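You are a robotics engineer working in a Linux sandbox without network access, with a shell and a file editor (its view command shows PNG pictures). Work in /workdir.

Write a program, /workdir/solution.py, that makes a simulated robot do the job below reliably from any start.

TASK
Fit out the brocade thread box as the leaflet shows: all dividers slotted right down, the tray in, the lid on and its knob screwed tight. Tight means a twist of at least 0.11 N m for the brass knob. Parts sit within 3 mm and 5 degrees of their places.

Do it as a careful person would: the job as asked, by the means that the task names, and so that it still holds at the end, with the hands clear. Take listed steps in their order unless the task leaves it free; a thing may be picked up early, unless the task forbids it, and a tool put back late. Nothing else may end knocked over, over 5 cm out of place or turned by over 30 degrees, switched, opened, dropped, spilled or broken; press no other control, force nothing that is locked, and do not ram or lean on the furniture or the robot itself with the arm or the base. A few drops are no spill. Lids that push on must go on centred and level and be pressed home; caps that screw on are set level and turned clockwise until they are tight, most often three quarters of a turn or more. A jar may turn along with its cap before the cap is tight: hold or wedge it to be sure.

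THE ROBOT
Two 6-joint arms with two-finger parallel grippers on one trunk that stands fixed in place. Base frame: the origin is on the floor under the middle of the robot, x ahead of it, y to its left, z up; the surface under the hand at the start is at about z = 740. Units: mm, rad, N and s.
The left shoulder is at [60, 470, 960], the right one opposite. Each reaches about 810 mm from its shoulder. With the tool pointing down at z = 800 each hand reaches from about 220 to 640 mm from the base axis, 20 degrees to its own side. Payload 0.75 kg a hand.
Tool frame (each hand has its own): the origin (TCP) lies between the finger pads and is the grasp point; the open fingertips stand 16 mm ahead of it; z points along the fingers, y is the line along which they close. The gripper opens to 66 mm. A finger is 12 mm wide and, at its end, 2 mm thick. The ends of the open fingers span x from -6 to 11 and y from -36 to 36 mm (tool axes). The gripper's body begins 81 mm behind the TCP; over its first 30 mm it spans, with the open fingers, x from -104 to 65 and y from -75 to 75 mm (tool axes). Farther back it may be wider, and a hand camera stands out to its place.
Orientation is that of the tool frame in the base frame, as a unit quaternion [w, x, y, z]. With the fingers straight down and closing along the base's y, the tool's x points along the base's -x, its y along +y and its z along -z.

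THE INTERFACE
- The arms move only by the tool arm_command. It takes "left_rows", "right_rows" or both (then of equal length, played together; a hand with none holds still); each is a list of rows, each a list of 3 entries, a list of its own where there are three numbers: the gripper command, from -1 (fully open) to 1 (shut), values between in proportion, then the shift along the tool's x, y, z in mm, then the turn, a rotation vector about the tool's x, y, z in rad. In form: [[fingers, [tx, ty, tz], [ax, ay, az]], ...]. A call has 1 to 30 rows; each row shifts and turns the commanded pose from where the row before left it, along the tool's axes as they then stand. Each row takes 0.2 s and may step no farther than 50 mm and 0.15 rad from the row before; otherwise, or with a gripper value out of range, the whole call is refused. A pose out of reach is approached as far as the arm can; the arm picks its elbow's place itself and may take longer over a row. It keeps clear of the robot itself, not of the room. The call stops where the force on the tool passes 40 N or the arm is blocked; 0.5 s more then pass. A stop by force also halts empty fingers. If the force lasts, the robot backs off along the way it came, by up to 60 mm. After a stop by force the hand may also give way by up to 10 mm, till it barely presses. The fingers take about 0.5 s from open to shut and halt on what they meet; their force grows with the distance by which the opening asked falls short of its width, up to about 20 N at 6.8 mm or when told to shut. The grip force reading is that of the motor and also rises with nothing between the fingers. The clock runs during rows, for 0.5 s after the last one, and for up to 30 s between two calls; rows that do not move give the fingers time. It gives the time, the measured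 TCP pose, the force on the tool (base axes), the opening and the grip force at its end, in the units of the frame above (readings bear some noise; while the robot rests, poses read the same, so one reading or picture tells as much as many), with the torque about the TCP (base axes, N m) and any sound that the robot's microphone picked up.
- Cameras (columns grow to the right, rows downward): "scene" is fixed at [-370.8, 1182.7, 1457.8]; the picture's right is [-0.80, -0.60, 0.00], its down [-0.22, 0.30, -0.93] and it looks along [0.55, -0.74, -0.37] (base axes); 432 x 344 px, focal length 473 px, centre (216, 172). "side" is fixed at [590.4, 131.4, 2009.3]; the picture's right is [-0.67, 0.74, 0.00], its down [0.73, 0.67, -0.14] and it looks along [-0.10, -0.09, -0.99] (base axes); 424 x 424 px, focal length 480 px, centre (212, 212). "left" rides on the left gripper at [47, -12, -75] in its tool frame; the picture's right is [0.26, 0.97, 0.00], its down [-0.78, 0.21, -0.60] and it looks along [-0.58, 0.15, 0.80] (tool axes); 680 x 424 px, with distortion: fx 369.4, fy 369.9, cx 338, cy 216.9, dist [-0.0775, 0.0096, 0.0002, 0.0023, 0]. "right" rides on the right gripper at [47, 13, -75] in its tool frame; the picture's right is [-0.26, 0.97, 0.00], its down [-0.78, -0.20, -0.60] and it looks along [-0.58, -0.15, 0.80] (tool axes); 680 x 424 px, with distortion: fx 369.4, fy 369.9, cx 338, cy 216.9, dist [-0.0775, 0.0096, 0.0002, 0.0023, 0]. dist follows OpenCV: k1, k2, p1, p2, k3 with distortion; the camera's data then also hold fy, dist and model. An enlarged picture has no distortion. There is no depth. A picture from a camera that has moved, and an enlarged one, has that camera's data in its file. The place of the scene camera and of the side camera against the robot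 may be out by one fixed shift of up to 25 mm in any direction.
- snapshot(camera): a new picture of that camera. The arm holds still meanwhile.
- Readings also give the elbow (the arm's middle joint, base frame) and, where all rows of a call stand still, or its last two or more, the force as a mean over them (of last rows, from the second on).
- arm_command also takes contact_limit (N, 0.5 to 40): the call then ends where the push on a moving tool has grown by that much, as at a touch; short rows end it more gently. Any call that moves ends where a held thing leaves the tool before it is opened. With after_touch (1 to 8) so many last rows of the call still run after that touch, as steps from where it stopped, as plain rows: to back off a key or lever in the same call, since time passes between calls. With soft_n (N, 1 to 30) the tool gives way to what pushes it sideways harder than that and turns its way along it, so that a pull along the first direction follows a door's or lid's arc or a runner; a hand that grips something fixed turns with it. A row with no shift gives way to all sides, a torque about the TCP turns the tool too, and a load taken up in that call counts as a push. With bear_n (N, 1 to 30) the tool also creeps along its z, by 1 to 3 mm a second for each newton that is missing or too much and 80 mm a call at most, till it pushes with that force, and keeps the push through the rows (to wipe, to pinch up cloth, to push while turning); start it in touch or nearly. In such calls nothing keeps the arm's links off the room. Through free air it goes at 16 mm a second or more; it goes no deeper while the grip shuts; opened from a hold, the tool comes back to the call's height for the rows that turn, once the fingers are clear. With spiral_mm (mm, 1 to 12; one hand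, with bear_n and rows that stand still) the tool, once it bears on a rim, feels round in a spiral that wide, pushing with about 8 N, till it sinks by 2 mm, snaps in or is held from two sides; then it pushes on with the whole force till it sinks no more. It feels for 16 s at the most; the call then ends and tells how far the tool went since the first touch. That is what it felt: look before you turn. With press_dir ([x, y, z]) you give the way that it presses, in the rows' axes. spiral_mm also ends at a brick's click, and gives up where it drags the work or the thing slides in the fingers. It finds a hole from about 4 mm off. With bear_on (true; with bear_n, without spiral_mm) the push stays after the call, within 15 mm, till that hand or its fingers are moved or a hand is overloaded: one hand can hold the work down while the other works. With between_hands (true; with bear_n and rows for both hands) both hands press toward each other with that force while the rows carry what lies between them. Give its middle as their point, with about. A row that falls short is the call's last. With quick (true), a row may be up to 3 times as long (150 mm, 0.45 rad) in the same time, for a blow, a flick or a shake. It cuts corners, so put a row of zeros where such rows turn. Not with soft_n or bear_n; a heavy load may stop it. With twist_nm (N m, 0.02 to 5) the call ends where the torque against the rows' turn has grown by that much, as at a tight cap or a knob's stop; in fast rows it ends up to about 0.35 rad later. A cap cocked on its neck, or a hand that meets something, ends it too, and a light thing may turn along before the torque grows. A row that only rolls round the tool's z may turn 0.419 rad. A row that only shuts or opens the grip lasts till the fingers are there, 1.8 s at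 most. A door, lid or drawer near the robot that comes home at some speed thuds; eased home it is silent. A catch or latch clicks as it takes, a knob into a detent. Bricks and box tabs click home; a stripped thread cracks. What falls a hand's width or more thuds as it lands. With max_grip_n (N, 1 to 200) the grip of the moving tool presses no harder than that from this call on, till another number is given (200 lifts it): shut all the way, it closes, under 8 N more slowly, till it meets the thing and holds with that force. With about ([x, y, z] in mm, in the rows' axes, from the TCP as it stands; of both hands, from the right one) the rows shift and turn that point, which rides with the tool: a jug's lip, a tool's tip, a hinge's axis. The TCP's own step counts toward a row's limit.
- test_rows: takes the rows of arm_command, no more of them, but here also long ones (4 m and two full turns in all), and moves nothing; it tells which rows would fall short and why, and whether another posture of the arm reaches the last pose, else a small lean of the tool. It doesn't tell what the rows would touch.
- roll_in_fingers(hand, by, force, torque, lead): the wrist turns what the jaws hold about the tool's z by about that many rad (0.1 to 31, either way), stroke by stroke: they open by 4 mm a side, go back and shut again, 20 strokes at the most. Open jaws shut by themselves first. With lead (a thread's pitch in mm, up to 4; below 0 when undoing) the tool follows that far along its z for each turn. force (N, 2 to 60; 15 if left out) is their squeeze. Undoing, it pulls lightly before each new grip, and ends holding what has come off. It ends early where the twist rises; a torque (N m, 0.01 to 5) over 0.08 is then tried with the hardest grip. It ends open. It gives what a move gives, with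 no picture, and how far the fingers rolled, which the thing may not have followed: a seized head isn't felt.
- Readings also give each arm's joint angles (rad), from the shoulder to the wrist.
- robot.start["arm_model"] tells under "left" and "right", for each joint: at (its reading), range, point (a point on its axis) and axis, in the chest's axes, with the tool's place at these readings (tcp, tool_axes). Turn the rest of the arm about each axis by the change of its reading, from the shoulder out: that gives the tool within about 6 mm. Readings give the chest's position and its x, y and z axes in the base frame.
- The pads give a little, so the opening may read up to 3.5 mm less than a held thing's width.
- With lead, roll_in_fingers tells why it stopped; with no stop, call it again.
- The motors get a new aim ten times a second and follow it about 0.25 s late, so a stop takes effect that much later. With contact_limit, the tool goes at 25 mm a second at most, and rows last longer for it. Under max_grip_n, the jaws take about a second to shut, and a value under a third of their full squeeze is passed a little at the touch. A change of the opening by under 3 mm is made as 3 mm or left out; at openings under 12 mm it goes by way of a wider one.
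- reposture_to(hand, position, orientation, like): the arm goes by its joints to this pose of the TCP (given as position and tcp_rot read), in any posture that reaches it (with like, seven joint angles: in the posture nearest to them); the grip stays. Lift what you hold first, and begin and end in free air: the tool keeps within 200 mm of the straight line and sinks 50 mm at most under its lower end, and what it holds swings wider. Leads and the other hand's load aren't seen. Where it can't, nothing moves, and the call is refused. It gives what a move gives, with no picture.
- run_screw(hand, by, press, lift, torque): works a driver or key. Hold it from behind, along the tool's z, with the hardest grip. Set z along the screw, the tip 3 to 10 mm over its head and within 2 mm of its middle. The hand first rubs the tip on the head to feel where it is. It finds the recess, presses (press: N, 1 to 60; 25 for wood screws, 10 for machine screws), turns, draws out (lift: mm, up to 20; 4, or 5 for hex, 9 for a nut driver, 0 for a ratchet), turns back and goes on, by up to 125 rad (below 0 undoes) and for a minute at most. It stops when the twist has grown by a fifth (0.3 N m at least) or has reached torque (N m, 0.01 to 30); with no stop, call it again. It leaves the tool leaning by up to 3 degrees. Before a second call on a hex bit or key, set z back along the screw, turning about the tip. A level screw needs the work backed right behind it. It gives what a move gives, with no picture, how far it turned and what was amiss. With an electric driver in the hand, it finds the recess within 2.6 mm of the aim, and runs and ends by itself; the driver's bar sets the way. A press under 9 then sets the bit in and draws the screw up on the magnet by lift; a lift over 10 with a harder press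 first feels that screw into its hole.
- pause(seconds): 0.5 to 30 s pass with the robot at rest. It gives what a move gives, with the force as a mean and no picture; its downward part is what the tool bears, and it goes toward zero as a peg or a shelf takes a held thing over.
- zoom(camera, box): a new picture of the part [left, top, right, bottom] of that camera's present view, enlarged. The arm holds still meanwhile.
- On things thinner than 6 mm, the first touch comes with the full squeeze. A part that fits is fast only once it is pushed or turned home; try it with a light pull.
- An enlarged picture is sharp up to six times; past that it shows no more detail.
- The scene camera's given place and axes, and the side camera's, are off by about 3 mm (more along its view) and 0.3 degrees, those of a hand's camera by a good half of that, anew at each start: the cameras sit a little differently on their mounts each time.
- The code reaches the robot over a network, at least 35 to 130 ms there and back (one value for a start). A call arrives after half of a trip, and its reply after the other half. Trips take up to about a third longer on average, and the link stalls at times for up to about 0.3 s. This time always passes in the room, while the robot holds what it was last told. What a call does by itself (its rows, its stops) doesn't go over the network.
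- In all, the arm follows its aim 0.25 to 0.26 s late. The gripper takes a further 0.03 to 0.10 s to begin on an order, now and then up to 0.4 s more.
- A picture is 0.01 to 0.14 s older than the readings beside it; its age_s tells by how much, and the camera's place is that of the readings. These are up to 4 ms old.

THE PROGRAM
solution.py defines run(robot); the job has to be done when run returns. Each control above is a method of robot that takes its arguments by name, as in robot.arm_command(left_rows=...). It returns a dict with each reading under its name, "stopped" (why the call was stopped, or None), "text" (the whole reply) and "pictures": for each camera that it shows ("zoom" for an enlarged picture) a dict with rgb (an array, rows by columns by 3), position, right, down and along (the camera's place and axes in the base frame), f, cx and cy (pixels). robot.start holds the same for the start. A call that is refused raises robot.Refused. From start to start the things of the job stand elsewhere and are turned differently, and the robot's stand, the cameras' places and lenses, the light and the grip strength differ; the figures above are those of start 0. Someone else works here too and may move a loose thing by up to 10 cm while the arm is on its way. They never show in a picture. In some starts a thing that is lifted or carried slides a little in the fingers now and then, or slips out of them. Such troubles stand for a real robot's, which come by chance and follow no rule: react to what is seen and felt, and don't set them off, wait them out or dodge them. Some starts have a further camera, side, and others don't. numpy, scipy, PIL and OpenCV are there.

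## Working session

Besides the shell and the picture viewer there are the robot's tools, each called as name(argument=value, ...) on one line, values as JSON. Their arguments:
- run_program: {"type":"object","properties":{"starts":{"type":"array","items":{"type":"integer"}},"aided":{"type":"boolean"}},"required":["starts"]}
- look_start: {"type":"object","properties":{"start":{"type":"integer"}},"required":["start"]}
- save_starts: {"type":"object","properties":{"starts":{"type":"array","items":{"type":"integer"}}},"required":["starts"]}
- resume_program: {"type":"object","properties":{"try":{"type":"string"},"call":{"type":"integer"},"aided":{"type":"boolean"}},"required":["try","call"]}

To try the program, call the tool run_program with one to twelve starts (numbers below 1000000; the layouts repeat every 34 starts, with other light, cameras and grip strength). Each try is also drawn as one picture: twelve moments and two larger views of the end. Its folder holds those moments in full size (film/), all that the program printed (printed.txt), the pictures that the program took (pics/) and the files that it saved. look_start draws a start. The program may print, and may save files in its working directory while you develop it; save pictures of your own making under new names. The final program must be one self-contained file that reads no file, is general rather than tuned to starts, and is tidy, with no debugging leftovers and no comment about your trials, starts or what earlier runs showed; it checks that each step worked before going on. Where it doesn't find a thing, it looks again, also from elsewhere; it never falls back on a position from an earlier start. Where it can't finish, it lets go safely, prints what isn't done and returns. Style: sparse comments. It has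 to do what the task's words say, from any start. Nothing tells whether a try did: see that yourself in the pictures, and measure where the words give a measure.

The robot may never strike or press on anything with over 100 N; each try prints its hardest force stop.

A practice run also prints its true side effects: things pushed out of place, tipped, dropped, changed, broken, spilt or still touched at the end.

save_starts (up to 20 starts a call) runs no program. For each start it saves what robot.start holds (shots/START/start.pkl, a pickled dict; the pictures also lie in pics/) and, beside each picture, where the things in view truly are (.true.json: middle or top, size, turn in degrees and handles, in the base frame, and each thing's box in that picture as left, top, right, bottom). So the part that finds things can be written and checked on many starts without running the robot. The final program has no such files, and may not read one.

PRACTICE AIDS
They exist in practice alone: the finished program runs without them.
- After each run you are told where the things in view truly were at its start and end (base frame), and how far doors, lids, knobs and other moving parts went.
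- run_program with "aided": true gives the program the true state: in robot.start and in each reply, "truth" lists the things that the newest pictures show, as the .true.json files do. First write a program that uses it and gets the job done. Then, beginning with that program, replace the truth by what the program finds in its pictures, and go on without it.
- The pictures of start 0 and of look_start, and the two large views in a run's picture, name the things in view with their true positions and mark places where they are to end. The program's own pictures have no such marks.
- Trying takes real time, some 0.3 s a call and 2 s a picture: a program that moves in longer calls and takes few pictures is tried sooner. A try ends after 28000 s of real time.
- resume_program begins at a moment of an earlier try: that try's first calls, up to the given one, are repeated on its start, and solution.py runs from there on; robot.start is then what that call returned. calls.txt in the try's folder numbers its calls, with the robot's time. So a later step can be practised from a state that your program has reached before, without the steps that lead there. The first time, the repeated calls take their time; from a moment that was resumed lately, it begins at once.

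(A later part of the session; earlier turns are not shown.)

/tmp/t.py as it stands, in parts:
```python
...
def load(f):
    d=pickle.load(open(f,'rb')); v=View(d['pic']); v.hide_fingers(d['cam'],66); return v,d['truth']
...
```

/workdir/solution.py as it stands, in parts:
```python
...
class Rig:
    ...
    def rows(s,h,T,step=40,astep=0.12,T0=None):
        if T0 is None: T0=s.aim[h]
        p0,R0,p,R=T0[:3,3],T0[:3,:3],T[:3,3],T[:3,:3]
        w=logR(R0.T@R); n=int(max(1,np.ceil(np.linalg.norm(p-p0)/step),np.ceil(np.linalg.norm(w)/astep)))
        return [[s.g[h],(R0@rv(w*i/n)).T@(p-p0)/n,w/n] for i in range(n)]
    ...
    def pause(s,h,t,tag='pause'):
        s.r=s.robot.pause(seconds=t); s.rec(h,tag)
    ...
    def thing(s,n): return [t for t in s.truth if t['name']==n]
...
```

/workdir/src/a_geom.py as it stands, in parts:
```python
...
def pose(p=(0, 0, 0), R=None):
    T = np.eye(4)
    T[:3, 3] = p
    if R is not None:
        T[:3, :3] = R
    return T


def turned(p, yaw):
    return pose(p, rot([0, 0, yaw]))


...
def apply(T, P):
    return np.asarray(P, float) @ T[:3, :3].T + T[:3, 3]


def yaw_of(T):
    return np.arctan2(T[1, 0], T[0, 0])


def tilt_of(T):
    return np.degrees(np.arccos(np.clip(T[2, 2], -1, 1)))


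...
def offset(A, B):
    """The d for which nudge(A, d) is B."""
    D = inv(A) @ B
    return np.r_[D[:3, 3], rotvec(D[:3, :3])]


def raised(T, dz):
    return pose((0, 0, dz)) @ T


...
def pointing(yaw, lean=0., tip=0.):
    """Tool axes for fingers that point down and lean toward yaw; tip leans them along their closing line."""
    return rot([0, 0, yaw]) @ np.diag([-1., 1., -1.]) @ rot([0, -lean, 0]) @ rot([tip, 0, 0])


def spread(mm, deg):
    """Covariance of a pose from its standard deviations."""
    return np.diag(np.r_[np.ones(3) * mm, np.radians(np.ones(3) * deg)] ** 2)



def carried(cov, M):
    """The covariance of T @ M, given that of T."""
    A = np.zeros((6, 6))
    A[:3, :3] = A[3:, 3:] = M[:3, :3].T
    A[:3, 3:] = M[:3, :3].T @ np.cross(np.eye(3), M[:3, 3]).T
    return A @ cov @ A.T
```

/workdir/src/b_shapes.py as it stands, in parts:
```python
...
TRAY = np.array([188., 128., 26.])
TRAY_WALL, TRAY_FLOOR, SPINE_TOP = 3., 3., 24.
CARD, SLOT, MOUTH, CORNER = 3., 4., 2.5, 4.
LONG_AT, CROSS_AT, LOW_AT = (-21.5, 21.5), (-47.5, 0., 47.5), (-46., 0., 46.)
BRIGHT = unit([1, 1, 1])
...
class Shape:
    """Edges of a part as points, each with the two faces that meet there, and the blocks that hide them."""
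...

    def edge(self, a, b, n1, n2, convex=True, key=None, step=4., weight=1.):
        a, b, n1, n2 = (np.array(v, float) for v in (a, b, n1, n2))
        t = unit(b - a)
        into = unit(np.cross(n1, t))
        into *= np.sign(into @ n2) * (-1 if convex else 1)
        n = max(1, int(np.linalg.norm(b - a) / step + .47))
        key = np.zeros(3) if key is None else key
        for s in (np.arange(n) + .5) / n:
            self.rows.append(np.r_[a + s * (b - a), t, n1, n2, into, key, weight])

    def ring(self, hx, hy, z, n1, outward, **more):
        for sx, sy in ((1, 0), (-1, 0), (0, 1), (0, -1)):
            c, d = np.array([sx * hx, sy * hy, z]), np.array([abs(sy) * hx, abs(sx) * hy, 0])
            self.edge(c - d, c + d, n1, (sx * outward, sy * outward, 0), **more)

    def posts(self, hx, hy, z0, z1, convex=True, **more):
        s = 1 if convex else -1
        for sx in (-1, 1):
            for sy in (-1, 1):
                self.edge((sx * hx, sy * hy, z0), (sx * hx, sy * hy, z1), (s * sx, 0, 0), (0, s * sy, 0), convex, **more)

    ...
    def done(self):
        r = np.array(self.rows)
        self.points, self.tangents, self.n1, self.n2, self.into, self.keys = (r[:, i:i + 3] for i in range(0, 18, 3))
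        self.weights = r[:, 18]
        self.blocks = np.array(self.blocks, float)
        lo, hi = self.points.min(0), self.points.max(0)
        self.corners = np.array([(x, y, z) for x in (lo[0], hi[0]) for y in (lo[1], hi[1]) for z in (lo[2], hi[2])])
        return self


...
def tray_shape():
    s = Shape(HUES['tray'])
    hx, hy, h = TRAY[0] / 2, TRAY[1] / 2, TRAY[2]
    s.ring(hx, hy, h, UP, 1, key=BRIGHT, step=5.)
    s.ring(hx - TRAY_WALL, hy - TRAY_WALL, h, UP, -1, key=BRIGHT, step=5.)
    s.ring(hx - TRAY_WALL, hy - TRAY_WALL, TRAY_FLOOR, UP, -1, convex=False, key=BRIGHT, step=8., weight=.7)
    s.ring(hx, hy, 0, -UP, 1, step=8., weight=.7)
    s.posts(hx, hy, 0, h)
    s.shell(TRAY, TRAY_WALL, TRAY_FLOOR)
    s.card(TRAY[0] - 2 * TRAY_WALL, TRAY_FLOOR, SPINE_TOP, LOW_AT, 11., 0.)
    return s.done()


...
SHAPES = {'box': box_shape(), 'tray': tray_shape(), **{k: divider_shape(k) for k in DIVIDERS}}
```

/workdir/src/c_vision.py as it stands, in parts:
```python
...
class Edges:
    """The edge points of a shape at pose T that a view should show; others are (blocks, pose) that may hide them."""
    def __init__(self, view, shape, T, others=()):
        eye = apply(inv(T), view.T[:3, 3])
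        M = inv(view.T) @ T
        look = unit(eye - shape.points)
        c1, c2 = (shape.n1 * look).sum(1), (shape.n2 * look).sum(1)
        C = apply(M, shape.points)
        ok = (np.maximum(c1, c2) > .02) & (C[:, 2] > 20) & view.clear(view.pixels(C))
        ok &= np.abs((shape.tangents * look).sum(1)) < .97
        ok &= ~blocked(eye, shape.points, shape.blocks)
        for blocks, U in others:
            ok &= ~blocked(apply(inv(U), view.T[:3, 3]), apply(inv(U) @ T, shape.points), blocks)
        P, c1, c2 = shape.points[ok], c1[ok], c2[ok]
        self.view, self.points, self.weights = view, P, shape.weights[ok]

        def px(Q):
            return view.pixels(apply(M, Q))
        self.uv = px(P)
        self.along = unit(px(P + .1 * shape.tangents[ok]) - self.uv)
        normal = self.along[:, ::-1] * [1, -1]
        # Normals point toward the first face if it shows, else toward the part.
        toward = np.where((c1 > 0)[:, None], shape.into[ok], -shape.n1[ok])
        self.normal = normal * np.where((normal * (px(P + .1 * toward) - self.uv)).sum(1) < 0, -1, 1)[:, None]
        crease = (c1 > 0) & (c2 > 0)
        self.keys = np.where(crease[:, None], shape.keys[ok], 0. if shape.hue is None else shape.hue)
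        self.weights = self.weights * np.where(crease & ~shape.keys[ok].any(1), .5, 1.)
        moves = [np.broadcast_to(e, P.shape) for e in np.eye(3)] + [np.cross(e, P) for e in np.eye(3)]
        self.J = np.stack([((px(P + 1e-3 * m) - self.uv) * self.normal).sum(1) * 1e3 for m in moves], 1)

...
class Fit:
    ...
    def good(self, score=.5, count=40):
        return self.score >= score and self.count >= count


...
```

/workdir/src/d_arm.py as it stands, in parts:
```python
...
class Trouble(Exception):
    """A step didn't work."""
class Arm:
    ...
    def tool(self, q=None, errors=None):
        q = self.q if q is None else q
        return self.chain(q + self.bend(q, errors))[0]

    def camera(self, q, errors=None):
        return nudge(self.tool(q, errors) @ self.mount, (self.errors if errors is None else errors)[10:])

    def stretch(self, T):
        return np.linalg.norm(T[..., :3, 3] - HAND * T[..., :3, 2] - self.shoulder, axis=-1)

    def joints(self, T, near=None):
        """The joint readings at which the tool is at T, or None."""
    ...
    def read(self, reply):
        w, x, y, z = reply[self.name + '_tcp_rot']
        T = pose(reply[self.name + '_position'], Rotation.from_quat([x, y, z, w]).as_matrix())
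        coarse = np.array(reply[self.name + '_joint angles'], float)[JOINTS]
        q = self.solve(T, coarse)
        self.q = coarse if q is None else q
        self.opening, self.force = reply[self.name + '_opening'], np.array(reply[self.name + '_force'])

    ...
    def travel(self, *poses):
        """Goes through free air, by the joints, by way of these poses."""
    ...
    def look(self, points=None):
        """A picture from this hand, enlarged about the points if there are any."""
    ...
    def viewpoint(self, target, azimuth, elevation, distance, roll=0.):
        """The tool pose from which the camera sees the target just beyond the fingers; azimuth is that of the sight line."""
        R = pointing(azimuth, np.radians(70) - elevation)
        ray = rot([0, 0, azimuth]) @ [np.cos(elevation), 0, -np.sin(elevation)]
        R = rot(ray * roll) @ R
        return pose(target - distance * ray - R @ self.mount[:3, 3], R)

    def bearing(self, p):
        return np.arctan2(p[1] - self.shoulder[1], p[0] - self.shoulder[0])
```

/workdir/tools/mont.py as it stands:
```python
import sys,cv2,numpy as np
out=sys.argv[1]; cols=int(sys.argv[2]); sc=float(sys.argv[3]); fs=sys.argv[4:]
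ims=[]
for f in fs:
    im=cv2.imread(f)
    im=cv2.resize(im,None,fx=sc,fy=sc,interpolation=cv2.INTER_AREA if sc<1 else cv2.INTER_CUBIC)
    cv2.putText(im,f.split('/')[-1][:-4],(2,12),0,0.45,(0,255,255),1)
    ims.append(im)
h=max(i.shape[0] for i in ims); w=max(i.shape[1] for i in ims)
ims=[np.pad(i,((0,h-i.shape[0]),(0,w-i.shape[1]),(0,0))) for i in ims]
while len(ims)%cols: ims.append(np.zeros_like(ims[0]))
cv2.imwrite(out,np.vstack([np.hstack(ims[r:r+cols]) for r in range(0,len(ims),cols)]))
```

View /tmp/m.png

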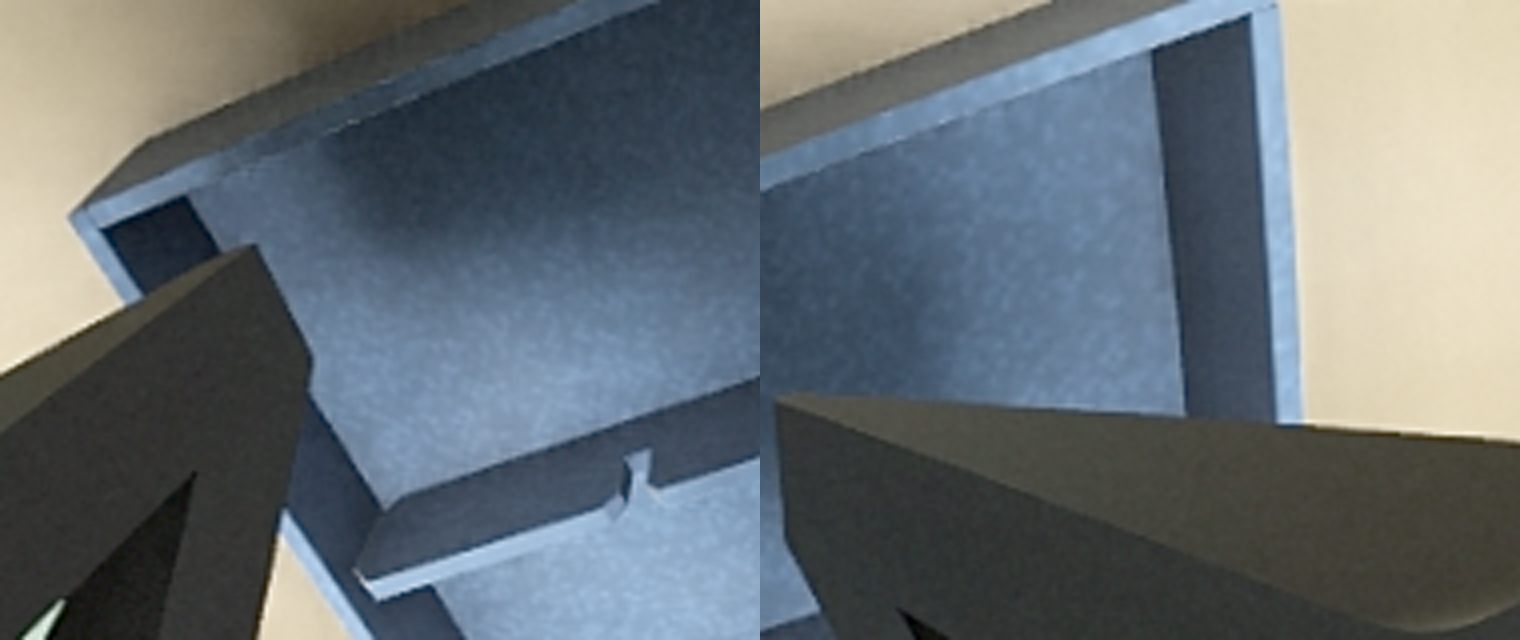

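```bash
cd /workdir && python3 - <<'EOF'
s=open('src/b_shapes.py').read()
s=s.replace("TRAY_WALL, TRAY_FLOOR, SPINE_TOP = 3., 3., 24.","TRAY_WALL, TRAY_FLOOR, SPINE_TOP = 3., 3., 25.")
s=s.replace("CARD, SLOT, MOUTH, CORNER = 3., 4., 2.5, 4.","CARD, SLOT, MOUTH, CORNER = 3., 3.8, 2.5, 4.")
s=s.replace("LONG_AT, CROSS_AT, LOW_AT = (-21.5, 21.5), (-47.5, 0., 47.5), (-46., 0., 46.)","LONG_AT, CROSS_AT = (-21.5, 21.5), (-47., 0., 47.)")
s=s.replace("SPINE_TOP, LOW_AT, 11., 0.)","SPINE_TOP, CROSS_AT, 11., CORNER)")
s=s.replace("def edge(self, a, b, n1, n2, convex=True, key=None, step=4., weight=1.):","def edge(self, a, b, n1, n2, convex=True, key=None, step=4., weight=1., tinted=True):")
s=s.replace("""        for s in (np.arange(n) + .5) / n:
            self.rows.append(np.r_[a + s * (b - a), t, n1, n2, into, key, weight])""","""        hue = self.hue if tinted and self.hue is not None else np.zeros(3)
        for s in (np.arange(n) + .5) / n:
            self.rows.append(np.r_[a + s * (b - a), t, n1, n2, into, key, hue, weight])""")
s=s.replace("""self.into, self.keys = (r[:, i:i + 3] for i in range(0, 18, 3))
        self.weights = r[:, 18]""","""self.into, self.keys, self.hues = np.split(r[:, :21], 7, axis=1)
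        self.weights = r[:, 21]""")
s=s.replace("""    s.ring(hx, hy, 0, -UP, 1, step=8., weight=.7)
    s.posts(hx, hy, 0, h)""","""    s.ring(hx, hy, 0, -UP, 1, step=8., weight=.7, tinted=False)
    s.posts(hx, hy, 0, h, tinted=False)""")
s+='''# The solid parts of a hand that holds something thin, in the tool's frame.
GRIPPER = np.array([[(-9, -9, -8), (11, 9, 17)], [(-16, -22, -40), (20, 22, -8)], [(-32, -48, -81), (40, 48, -40)],
                    [(-104, -75, -220), (65, 75, -81)]], float)
'''
open('src/b_shapes.py','w').write(s)
s=open('src/c_vision.py').read()
s=s.replace("shape.keys[ok], 0. if shape.hue is None else shape.hue)","shape.keys[ok], shape.hues[ok])")
open('src/c_vision.py','w').write(s)
EOF
cat > src/e_cell.py <<'EOF'


# ---------------------------------------------------------------- the work cell

BOARD_TOP = 746.
TIPS = 16.


class Thing:
    def __init__(self, kind, T):
        self.kind, self.shape, self.T = kind, SHAPES[kind], T

    @property
    def p(self):
        return self.T[:3, 3]

    def corners(self):
        return apply(self.T, self.shape.corners)


def level(T, height=0.):
    """T set upright about the point at that height."""
    return turned(apply(T, (0, 0, height)) - height * UP, yaw_of(T))


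def doubt(view, T, mm, deg):
    """The covariance of a pose T that comes from not knowing the camera's."""
    return carried(spread(mm, deg), inv(view.T) @ T)


def calibrate(arms, sightings, box):
    """Finds the arms' errors from sightings (arm, joints, box in the camera's frame, covariance) of the standing box."""
    n = len(ERRORS)
    weights = [np.linalg.cholesky(np.linalg.inv(cov + carried(spread(.35, .07), Z))).T for _, _, Z, cov in sightings]

    def misses(x):
        B = turned(x[-4:-1], x[-1])
        errors = {arm: x[i * n:i * n + n] * ERRORS for i, arm in enumerate(arms)}
        return np.array([W @ offset(arm.camera(q, errors[arm]) @ Z, B) for (arm, q, Z, _), W in zip(sightings, weights)])

    x = np.concatenate([arm.errors / ERRORS for arm in arms] + [box[:3, 3], [yaw_of(box)]])
    x = least_squares(lambda x: np.r_[misses(x).ravel(), x[:-4], (x[-2] - BOARD_TOP) / 2], x, loss='soft_l1', f_scale=2.,
                      max_nfev=12).x
    for i, arm in enumerate(arms):
        arm.errors = x[i * n:i * n + n] * ERRORS
    return turned(x[-4:-1], x[-1]), np.linalg.norm(misses(x), axis=1)


class Cell:
    """The two arms and what they know of the things on the board."""

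    def __init__(self, robot):
        self.robot = robot
        self.left, self.right = self.arms = [Arm(robot, name) for name in HANDS]
        self.things = []

    def other(self, arm):
        return self.right if arm is self.left else self.left

    def of_kind(self, kind):
        return [t for t in self.things if t.kind == kind]

    def park(self, arm):
        arm.travel(pose(arm.shoulder + [230, -40 * arm.side, 90], pointing(0)))

    def measure(self, arm, view, thing, own=(2., 1.5), camera=(1.5, .4), tries=2):
        """Fits a thing that lies about where it is thought to. own is a covariance, or mm and degrees along the board."""
        if np.ndim(own) == 1:
            own = spread([own[0], own[0], .7], [.7, .7, own[1]])
        hiding = [(t.shape.blocks, t.T) for t in self.things if t is not thing] + [(GRIPPER, self.other(arm).tool())]
        return fit([view], thing.shape, thing.T, own + doubt(view, thing.T, *camera), hiding, tries)

    def calibration_views(self, arm, box):
        target, way = box.p + 50 * UP, arm.bearing(box.p)
        for turn, elevation, distance, roll in ((0, 50, 360, 0), (-28, 42, 380, 25), (0, 36, 300, -40), (0, 66, 290, 55),
                                                (30, 52, 320, 0), (10, 68, 380, -50), (-10, 48, 470, 45), (0, 58, 240, -10)):
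            for flatter in (0, 8, 16, 24):
                T = arm.viewpoint(target, way + np.radians(turn), np.radians(elevation - flatter), distance, np.radians(roll))
                if T[2, 3] > BOARD_TOP + 150 and arm.stretch(T) < REACH - 10 and arm.joints(T) is not None:
                    yield T
                    break

    def calibrate(self, box):
        """Looks at the box from several postures of each arm and works out the arms' errors."""
        for _ in range(3):
            sightings = []
            for arm in self.arms:
                for T in list(self.calibration_views(arm, box)):
                    arm.travel(T)
                    arm.pause(.6)
                    view = arm.look()
                    seen = sum(s[0] is arm for s in sightings)
                    found = self.measure(arm, view, box, camera=(4., 1.2) if seen > 1 else (8., 3.), tries=4)
                    if found.good(.66, 120):
                        sightings.append((arm, view.q, inv(view.T) @ found.T, found.cov))
                        if seen < 2:
                            box.T = calibrate(self.arms, sightings, box.T)[0]
                self.park(arm)
            if all(sum(s[0] is arm for s in sightings) >= 5 for arm in self.arms):
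                box.T, misses = calibrate(self.arms, sightings, box.T)
                if np.sort(misses)[-2] < 6:
                    return
            self.find_again(box)
        raise Trouble('the cameras could not be matched to the arms')
EOF
cat > tools/hook.py <<'EOF'


# ======== development hooks (never in the final program)
import pickle as _pk, time as _time, traceback as _tb
np.set_printoptions(precision=2, suppress=True, linewidth=200)
_LOG = open('log.txt', 'w'); _N = [0]; _TRUTH = {}; _T = [0.]
_KIND = {'low divider': 'low', 'cross divider': 'cross', 'long divider': 'long', 'lift-out tray': 'tray',
         'brocade thread box': 'box', 'brocade lid': 'lid', 'brass knob': 'knob'}
def log(*a):
    print('%6.1f c%d' % (_T[0], _TRUTH.get('calls', 0)), *a, file=_LOG, flush=True)
class Spy:
    def __init__(s, robot):
        s._r = robot; s.start = robot.start; s.Refused = robot.Refused; _TRUTH['now'] = robot.start.get('truth')
    def __getattr__(s, n):
        f = getattr(s._r, n)
        def call(**k):
            r = f(**k); _TRUTH['calls'] = _TRUTH.get('calls', 0) + 1; _TRUTH['reply'] = r
            _T[0] = r.get('t', _T[0])
            if r.get('truth'): _TRUTH['now'] = r['truth']
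            if r.get('pictures'): _TRUTH['pic'] = next(iter(r['pictures'].values()))
            if r.get('stopped'): log('STOPPED', n, r['stopped'])
            extra = [l for l in r['text'].split('\n') if not l.startswith(('t:', 'left', 'right', 'chest')) and l.strip()]
            if extra and n not in ('snapshot', 'zoom'): log('TEXT', n, ' | '.join(extra)[:400])
            return r
        return call
def true_things():
    return [(_KIND[t['name']], turned([*t['centre'][:2], t['foot_top_z'][0]], np.radians(t['yaw'])), t) for t in _TRUTH['now'] or () if t['name'] in _KIND]
def show(T): return '%s yaw %.1f tilt %.1f' % (np.round(T[:3, 3], 1), np.degrees(yaw_of(T)), tilt_of(T))
def showd(d): return '%s %s' % (np.round(d[:3], 1), np.round(np.degrees(d[3:]), 1))
_view = Arm.view
def _v(self, reply):
    v = _view(self, reply); _N[0] += 1; v.n = _N[0]; v.canvas = v.rgb[:, :, ::-1].astype(np.uint8).copy()
    pic = dict(_TRUTH['pic']); pic['rgb'] = cv2.imencode('.png', np.asarray(pic['rgb']))[1]
    _pk.dump(dict(pic=pic, T=v.T, q=v.q, hand=self.name, opening=self.opening, truth=reply.get('truth')), open('v%03d.pkl' % v.n, 'wb'))
    cv2.imwrite('v%03d.jpg' % v.n, v.canvas)
    return v
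Arm.view = _v
_fit = fit
def fit(views, shape, T0, cov, others=(), tries=2):
    f = _fit(views, shape, T0, cov, others, tries); v = views[0]
    if hasattr(v, 'n'):
        kind = ([k for k in SHAPES if SHAPES[k] is shape] + ['?'])[0]
        tt = [(np.linalg.norm(T[:3, 3] - f.T[:3, 3]), t) for k, T, t in true_things() if k == kind]
        t = min(tt, key=lambda x: x[0])[1] if tt else None
        log('  fit v%03d %s %.2f/%d' % (v.n, kind, f.score, f.count), show(f.T), 'step', showd(offset(T0, f.T)),
            'true %s %s %s %s' % (t['centre'][:2], t['foot_top_z'][0], t['yaw'], t['tilt']) if t else '')
        for p in Edges(v, shape, f.T, others).uv:
            cv2.circle(v.canvas, tuple(np.rint(p * 16).astype(int)), 12, (0, 255, 255) if f.score > .5 else (0, 0, 255), -1, cv2.LINE_AA, 4)
        cv2.imwrite('v%03d.jpg' % v.n, v.canvas)
    return f
_cal = calibrate
def calibrate(arms, sightings, box):
    B, m = _cal(arms, sightings, box)
    if len(sightings) > 9:
        log('calib', show(B), m.round(1))
        for a in arms: log('  ', a.name, np.degrees(a.errors[:10]), a.errors[10:13], np.degrees(a.errors[13:]))
    return B, m
EOF
cat > exp.py <<'EOF'
def run(robot):
    robot=Spy(robot); c=Cell(robot); L,R=c.arms
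    import json
    seen={}
    def note():
        for k,T,t in true_things(): seen[(k,round(T[0,3]),round(T[1,3]))]=T
    note()
    c.park(L)
    for arm in (R,L):
        for lean in (5,28):
            arm.travel(pose([320+2*lean,170*arm.side,1150],pointing(0,np.radians(lean)))); arm.pause(.6); arm.look(); note()
        c.park(arm)
    c.things=[Thing(k[0],T) for k,T in seen.items() if k[0] in SHAPES]
    box=c.of_kind('box')[0]
    t=_time.process_time(); c.calibrate(box); log('cpu',_time.process_time()-t)
    lid=[T for k,T in seen.items() if k[0]=='lid'][0]
    for az,el,d in ((0,12,330),(25,12,300),(10,45,260)):
        T=R.viewpoint(lid[:3,3]+5*UP,np.radians(az),np.radians(el),d)
        if R.joints(T) is None: log('no'); continue
        R.travel(raised(T,60),T); R.pause(.6); R.look(apply(lid,[(-103,-73,0),(103,73,20),(103,-73,0),(-103,73,0)]))
        R.look(apply(lid,[(103,-73,0),(103,-73,15),(60,-73,0)])); R.look(apply(lid,[(0,0,0),(0,0,20)]))
EOF
cat > mk.sh <<'EOF'
#!/bin/sh
cd /workdir; cat src/[a-f]_*.py tools/hook.py ${1:-exp.py} > solution.py; python3 -m py_compile solution.py
EOF
chmod +x mk.sh; ./mk.sh
```

```text
(no output)
```

run_program(starts=[5], aided=true)

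```text
start 5: the program crashed; ended at 23 s after 15 calls; force stops 0; side effects: none; picture: runs/011_start5/film.png
truly, at the start (base frame, mm): low divider middle [465.0, 300.0, 757.0], turned -90.0 degrees; cross divider middle [505.0, 300.0, 766.0], turned -90.0 degrees; low divider middle [545.0, 300.0, 757.0], turned -90.0 degrees; cross divider middle [585.0, 300.0, 766.0], turned -90.0 degrees; long divider middle [625.0, 300.0, 766.0], turned -90.0 degrees; low divider middle [665.0, 300.0, 757.0], turned -90.0 degrees; cross divider middle [705.0, 300.0, 766.0], turned -90.0 degrees; long divider middle [745.0, 300.0, 766.0], turned -90.0 degrees; lift-out tray middle [515.0, -220.0, 759.0], turned -87.0 degrees; brocade lid middle [695.0, -220.0, 768.0], turned -92.0 degrees; brass knob middle [466.0, -52.0, 755.0], turned -17.0 degrees
truly, at the end (base frame, mm): low divider middle [465.0, 300.0, 757.0], turned -90.0 degrees; cross divider middle [505.0, 300.0, 766.0], turned -90.0 degrees; low divider middle [545.0, 300.0, 757.0], turned -90.0 degrees; cross divider middle [585.0, 300.0, 766.0], turned -90.0 degrees; long divider middle [625.0, 300.0, 766.0], turned -90.0 degrees; low divider middle [665.0, 300.0, 757.0], turned -90.0 degrees; cross divider middle [705.0, 300.0, 766.0], turned -90.0 degrees; long divider middle [745.0, 300.0, 766.0], turned -90.0 degrees; lift-out tray middle [515.0, -220.0, 759.0], turned -87.0 degrees; brocade lid middle [695.0, -220.0, 768.0], turned -92.0 degrees; brass knob middle [466.0, -52.0, 755.0], turned -17.0 degrees
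Traceback (most recent call last):
  File "solution.py", line 836, in run
    box=c.of_kind('box')[0]
        ~~~~~~~~~~~~~~~~^^^
IndexError: list index out of range
```

```bash
cd /workdir && cut -c1-190 runs/011_start5/log.txt
```

```text
(no output)
```

```bash
cd /workdir && python3 tools/mont.py /tmp/m.png 2 0.9 runs/011_start5/v00{1,2,3,4}.jpg
```

```text
(no output)
```

View /tmp/m.png

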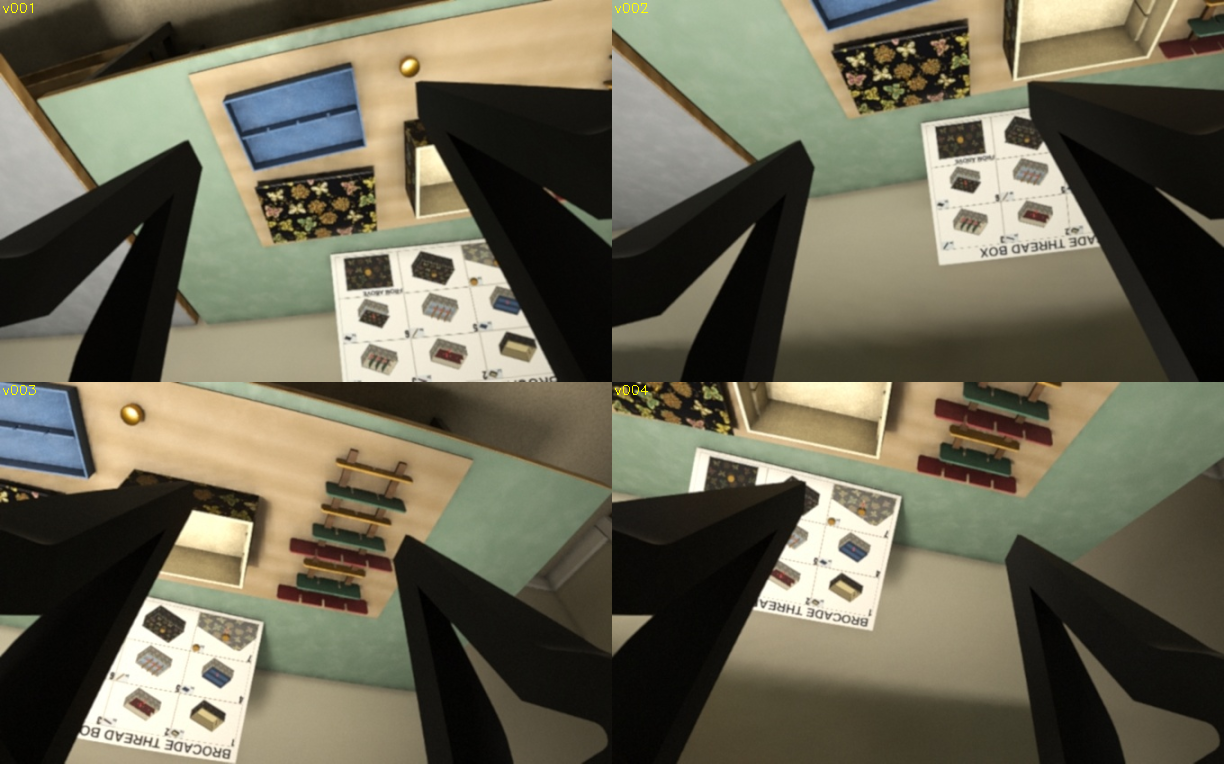

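```bash
cd /workdir && python3 - <<'EOF'
s=open('exp.py').read()
a=s.index("    for arm in (R,L):"); b=s.index("    c.things=")
s=s[:a]+'''    for arm,aims in ((R,((560,10),(430,-130),(540,-290))),(L,((520,-10),(520,270)))):
        for x,y in aims:
            p=np.array([x,y,746.]); arm.travel(arm.viewpoint(p,arm.bearing(p),np.radians(60),520)); arm.pause(.6); arm.look(); note()
        c.park(arm)
'''+s[b:]
s+="    _pk.dump(dict(errors=[a.errors for a in c.arms],seen=seen,start={k:v for k,v in robot.start.items() if k!='truth'}),open('cal.pkl','wb'))\n"
open('exp.py','w').write(s)
EOF
./mk.sh
```

```text
(no output)
```

run_program(starts=[5,29], aided=true)

```text
start 5: the program ran to its end; ended at 124 s after 73 calls; force stops 0; side effects: none; picture: runs/012_start5/film.png
truly, at the start (base frame, mm): low divider middle [465.0, 300.0, 757.0], turned -90.0 degrees; cross divider middle [505.0, 300.0, 766.0], turned -90.0 degrees; low divider middle [545.0, 300.0, 757.0], turned -90.0 degrees; cross divider middle [585.0, 300.0, 766.0], turned -90.0 degrees; long divider middle [625.0, 300.0, 766.0], turned -90.0 degrees; low divider middle [665.0, 300.0, 757.0], turned -90.0 degrees; cross divider middle [705.0, 300.0, 766.0], turned -90.0 degrees; long divider middle [745.0, 300.0, 766.0], turned -90.0 degrees; lift-out tray middle [515.0, -220.0, 759.0], turned -87.0 degrees; brocade lid middle [695.0, -220.0, 768.0], turned -92.0 degrees; brass knob middle [466.0, -52.0, 755.0], turned -17.0 degrees
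truly, at the end (base frame, mm): low divider middle [465.0, 300.0, 757.0], turned -90.0 degrees; cross divider middle [505.0, 300.0, 766.0], turned -90.0 degrees; low divider middle [545.0, 300.0, 757.0], turned -90.0 degrees; cross divider middle [585.0, 300.0, 766.0], turned -90.0 degrees; long divider middle [625.0, 300.0, 766.0], turned -90.0 degrees; low divider middle [665.0, 300.0, 757.0], turned -90.0 degrees; cross divider middle [705.0, 300.0, 766.0], turned -90.0 degrees; long divider middle [745.0, 300.0, 766.0], turned -90.0 degrees; lift-out tray middle [515.0, -220.0, 759.0], turned -87.0 degrees; brocade lid middle [695.0, -220.0, 768.0], turned -92.0 degrees; brass knob middle [466.0, -52.0, 755.0], turned -17.0 degrees; brocade thread box middle [625.0, 40.0, 785.0], turned -90.0 degrees; cartonnage board middle [605.0, 40.0, 749.0], turned -90.0 degrees; thread box leaflet middle [959.0, -19.0, 873.0], turned -94.0 degrees

start 29: the program ran to its end; ended at 120 s after 73 calls; force stops 0; side effects: none; picture: runs/012_start29/film.png
truly, at the start (base frame, mm): low divider middle [365.0, 150.0, 757.0], turned -90.0 degrees; cross divider middle [405.0, 150.0, 766.0], turned -90.0 degrees; low divider middle [445.0, 150.0, 757.0], turned -90.0 degrees; cross divider middle [485.0, 150.0, 766.0], turned -90.0 degrees; long divider middle [525.0, 150.0, 766.0], turned -90.0 degrees; low divider middle [565.0, 150.0, 757.0], turned -90.0 degrees; cross divider middle [605.0, 150.0, 766.0], turned -90.0 degrees; long divider middle [645.0, 150.0, 766.0], turned -90.0 degrees; lift-out tray middle [415.0, -370.0, 759.0], turned -87.0 degrees; brocade lid middle [595.0, -370.0, 768.0], turned -92.0 degrees; brass knob middle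 [371.0, -228.0, 755.0], turned -2.0 degrees; brocade thread box middle [525.0, -110.0, 785.0], turned -90.0 degrees; cartonnage board middle [505.0, -110.0, 749.0], turned -90.0 degrees
truly, at the end (base frame, mm): low divider middle [365.0, 150.0, 757.0], turned -90.0 degrees; cross divider middle [405.0, 150.0, 766.0], turned -90.0 degrees; low divider middle [445.0, 150.0, 757.0], turned -90.0 degrees; cross divider middle [485.0, 150.0, 766.0], turned -90.0 degrees; long divider middle [525.0, 150.0, 766.0], turned -90.0 degrees; low divider middle [565.0, 150.0, 757.0], turned -90.0 degrees; cross divider middle [605.0, 150.0, 766.0], turned -90.0 degrees; long divider middle [645.0, 150.0, 766.0], turned -90.0 degrees; lift-out tray middle [415.0, -370.0, 759.0], turned -87.0 degrees; brocade lid middle [595.0, -370.0, 768.0], turned -92.0 degrees; brass knob middle [371.0, -228.0, 755.0], turned -2.0 degrees; brocade thread box middle [525.0, -110.0, 785.0], turned -90.0 degrees; cartonnage board middle [505.0, -110.0, 749.0], turned -90.0 degrees; thread box leaflet middle [853.0, -154.0, 873.0], turned -94.0 degrees
```

```bash
cd /workdir && cut -c1-190 runs/012_start5/log.txt; tail -n 5 runs/012_start29/log.txt; python3 tools/mont.py /tmp/m.png 3 0.75 runs/012_start5/v00{1,2,3,4,5}.jpg runs/012_start5/v02{2,3,4,5}.jpg
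```

```text
  30.3 c21   fit v006 box 0.86/271 [618.2  37.7 742.9] yaw -88.6 tilt 2.3 step [ 2.3 -6.8 -3.1] [-2.  -1.3  1.4] true [625.0, 40.0] 746.0 -90.0 0
  34.6 c24   fit v007 box 0.84/326 [623.2  37.2 750.4] yaw -89.4 tilt 1.4 step [ 2.8 -1.8  4.4] [-0.9 -1.1  0.1] true [625.0, 40.0] 746.0 -90.0 0
  40.3 c27   fit v008 box 0.84/284 [632.2  46.7 746.9] yaw -89.4 tilt 0.2 step [0.4 0.1 0.7] [-0.2 -0.  -0.2] true [625.0, 40.0] 746.0 -90.0 0
  46.1 c30   fit v009 box 0.88/244 [632.1  46.7 746.6] yaw -89.1 tilt 0.1 step [ 0.3 -0.   0.3] [0.1 0.1 0.1] true [625.0, 40.0] 746.0 -90.0 0
  51.1 c33   fit v010 box 0.82/270 [632.3  47.3 746.7] yaw -89.2 tilt 0.1 step [-0.2  0.2  0.5] [-0.1  0.1  0.1] true [625.0, 40.0] 746.0 -90.0 0
  54.9 c36   fit v011 box 0.79/297 [632.2  47.1 746.5] yaw -89.4 tilt 0.2 step [-0.1  0.1  0.2] [-0.1 -0.1 -0.1] true [625.0, 40.0] 746.0 -90.0 0
  61.1 c39   fit v012 box 0.83/349 [632.6  47.2 746.3] yaw -89.2 tilt 0.2 step [-0.2  0.5  0. ] [ 0.2 -0.1  0.1] true [625.0, 40.0] 746.0 -90.0 0
  65.8 c42   fit v013 box 0.80/230 [632.2  46.6 747.1] yaw -89.3 tilt 0.1 step [0.5 0.1 0.8] [-0.1 -0.  -0. ] true [625.0, 40.0] 746.0 -90.0 0
  75.5 c46   fit v014 box 0.85/261 [624.8  41.3 753.2] yaw -92.3 tilt 1.8 step [ 5.6 -7.4  6.9] [ 0.1  1.8 -3. ] true [625.0, 40.0] 746.0 -90.0 0
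  80.5 c49   fit v015 box 0.82/293 [634.6  51.4 747.1] yaw -89.4 tilt 1.2 step [-6.   4.2  1.2] [1.  0.7 0.4] true [625.0, 40.0] 746.0 -90.0 0
  80.5 c49 calib [623.   35.  745.7] yaw -90.7 tilt 0.0 [0.7 0.5 0.5 0.5 0.8 0.5 0.7 0.5 0.9 0.7]
  80.5 c49    left [ 1.23  0.07 -0.37 -1.96 -0.72 -0.94 -0.11  0.04 -0.12 -0.03] [ 1.94 -1.85 -0.77] [ 0.02 -0.03 -0.04]
  80.5 c49    right [-0.33  0.23  0.03 -0.1   1.1  -2.2  -0.06  0.01  0.09 -0.02] [0.82 2.15 2.51] [-0.25 -0.1  -0.09]
  87.0 c52   fit v016 box 0.86/184 [622.4  36.1 745.9] yaw -90.7 tilt 0.2 step [-1.2 -0.6  0.1] [0.  0.2 0. ] true [625.0, 40.0] 746.0 -90.0 0
  92.8 c55   fit v017 box 0.84/251 [621.5  34.9 744.7] yaw -90.6 tilt 0.3 step [ 0.1 -1.5 -1.1] [-0.3 -0.1  0.1] true [625.0, 40.0] 746.0 -90.0 0
  97.8 c58   fit v018 box 0.87/245 [622.2  35.  744.6] yaw -90.7 tilt 0.3 step [-0.  -0.7 -1.1] [-0.3  0.1  0.1] true [625.0, 40.0] 746.0 -90.0 0
 101.8 c61   fit v019 box 0.88/269 [623.7  35.6 745.8] yaw -90.9 tilt 0.1 step [-0.7  0.7  0.1] [ 0.1  0.1 -0.2] true [625.0, 40.0] 746.0 -90.0 0
 108.0 c64   fit v020 box 0.84/331 [622.7  34.1 745.1] yaw -90.6 tilt 0.2 step [ 0.9 -0.2 -0.7] [-0.2  0.1  0.1] true [625.0, 40.0] 746.0 -90.0 0
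 112.7 c67   fit v021 box 0.89/228 [621.6  35.4 745.1] yaw -90.7 tilt 0.1 step [-0.4 -1.3 -0.6] [-0.1  0.   0.1] true [625.0, 40.0] 746.0 -90.0 0
 117.5 c68 calib [624.   34.9 744.4] yaw -90.5 tilt 0.0 [0.8 0.8 1.2 0.7 0.5 0.6 1.  0.7 0.8 1.  0.7 1.  1.  0.9 1.1 0.7]
 117.5 c68    left [ 1.2   0.14 -0.4  -1.99 -0.83 -0.75 -0.07 -0.02 -0.15 -0.07] [ 1.61 -2.49  0.26] [ 0.03 -0.02 -0.03]
 117.5 c68    right [-0.53  0.05  0.18  0.09  0.96 -2.72  0.01 -0.1  -0.12 -0.08] [0.93 1.07 4.87] [-0.18 -0.09 -0.09]
 117.5 c68 cpu 5.834240008
 117.5 c68 no
 117.5 c68 no
 114.3 c68    left [ 1.16  0.11 -0.1  -1.35 -0.94  2.13  0.06 -0.07 -0.17 -0.04] [0.18 1.44 1.71] [ 0.12 -0.08 -0.07]
 114.3 c68    right [-1.44 -0.03  0.31  2.76  2.23 -1.82 -0.01  0.13 -0.01  0.18] [ 0.47  0.43 -0.77] [0.08 0.04 0.02]
 114.3 c68 cpu 5.957789094000001
 114.3 c68 no
 114.3 c68 no[ WARN:0@0.030] global loadsave.cpp:275 findDecoder imread_('runs/012_start5/v025.jpg'): can't open/read file: check file path/integrity
Traceback (most recent call last):
  File "/workdir/tools/mont.py", line 6, in <module>
    im=cv2.resize(im,None,fx=sc,fy=sc,interpolation=cv2.INTER_AREA if sc<1 else cv2.INTER_CUBIC)
cv2.error: OpenCV(4.12.0) /io/opencv/modules/imgproc/src/resize.cpp:4208: error: (-215:Assertion failed) !ssize.empty() in function 'resize'
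```

View /tmp/m.png

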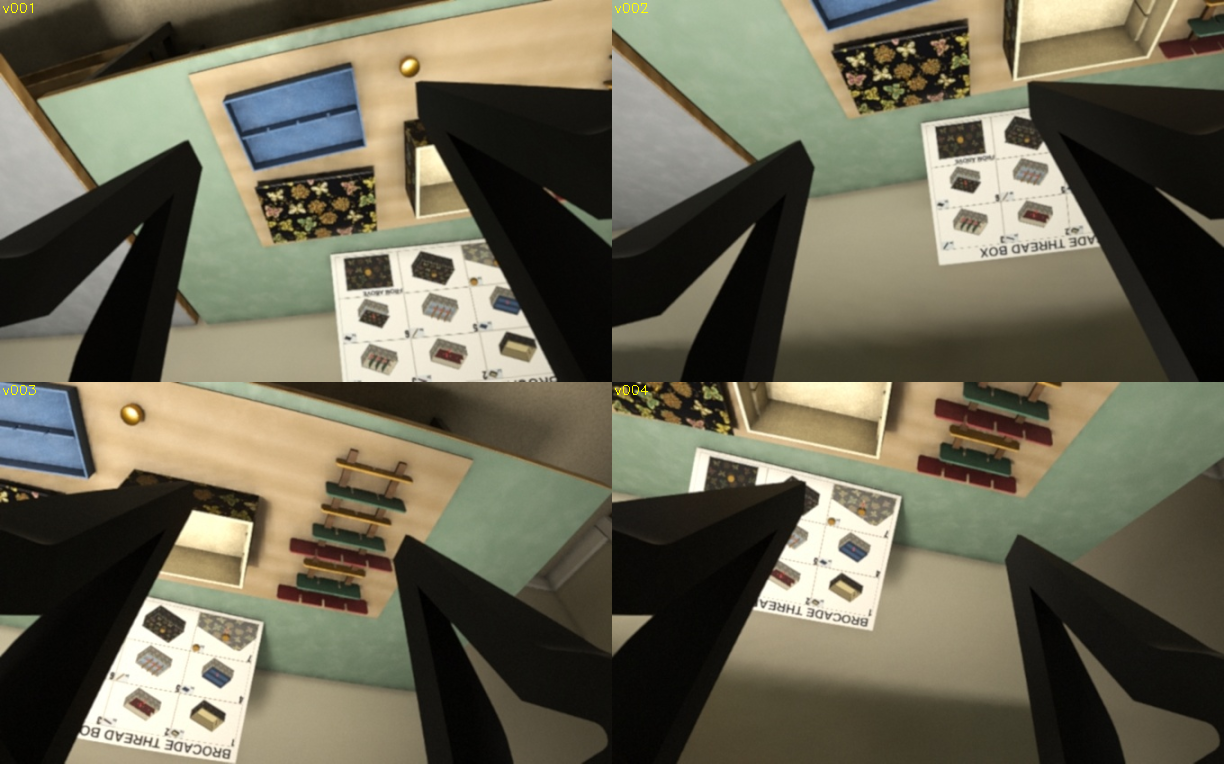

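```bash
cd /workdir && cat > /tmp/t3.py <<'EOF'
exec(open('/workdir/tools/dev.py').read())
class Rb: pass
data=[]
for k in range(34):
    r=Rb(); r.start=pickle.load(open(f'shots/{k}/start.pkl','rb'))
    for h in HANDS:
        a=Arm(r,h); v=a.lens; v.T=a.mount; data.append((h,v))
print(np.ptp([v.T[:3,3] for h,v in data if h=='left'],axis=0),data[0][1].T)
v=data[0][1]
def ray(uv):
    K=np.array([[v.f[0],0,v.c[0]],[0,v.f[1],v.c[1]],[0,0,1]]); n=cv2.undistortPoints(np.array([[uv]],float),K,v.dist)[0,0]; return v.T[:3,:3]@np.r_[n,1]
def ony(uv,y): d=ray(uv); return v.T[:3,3]+d*(y-v.T[1,3])/d[1]
print([ony(p,-33) for p in((220,105),(217,141),(78,424))],[ony(p,33) for p in((457,166),(446,192),(488,424))])
n=np.cross(ray((457,166)),ray((680,291))); c=v.T[:3,3]; m=np.array([1,-1,1]); 
for p in ((220,105),(0,126)):
    d=ray(p); t=((c*m-c)@(n*m))/(d@(n*m)); print(c+t*d)
def make(p):
    s=Shape()
    for e in(-1,1):
        A=(p['ax'],33*e,p['az']); B=(p['bx'],33*e,p['bz']); C=(p['cx'],33*e,-40); D=(p['dx'],50*e,p['dz'])
        s.edge(B,C,(1,0,0),(0,-e,0)); 
    return s
EOF
python3 /tmp/t3.py
```

```text
[1.66 1.59 0.93] [[  0.26  -0.78  -0.58  47.64]
 [  0.97   0.21   0.15 -12.08]
 [ -0.    -0.6    0.8  -75.92]
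 [  0.     0.     0.     1.  ]]
[array([  7.97, -33.  ,  16.71]), array([ -2.57, -33.  ,  16.85]), array([ -9.5, -33. , -55.4])] [array([ 8.08, 33.  , 14.64]), array([ 0.01, 33.  , 13.35]), array([-13.31,  33.  , -45.74])]
[  3.82 -35.19  26.4 ]
[ 16.19 -55.26 -27.6 ]
```

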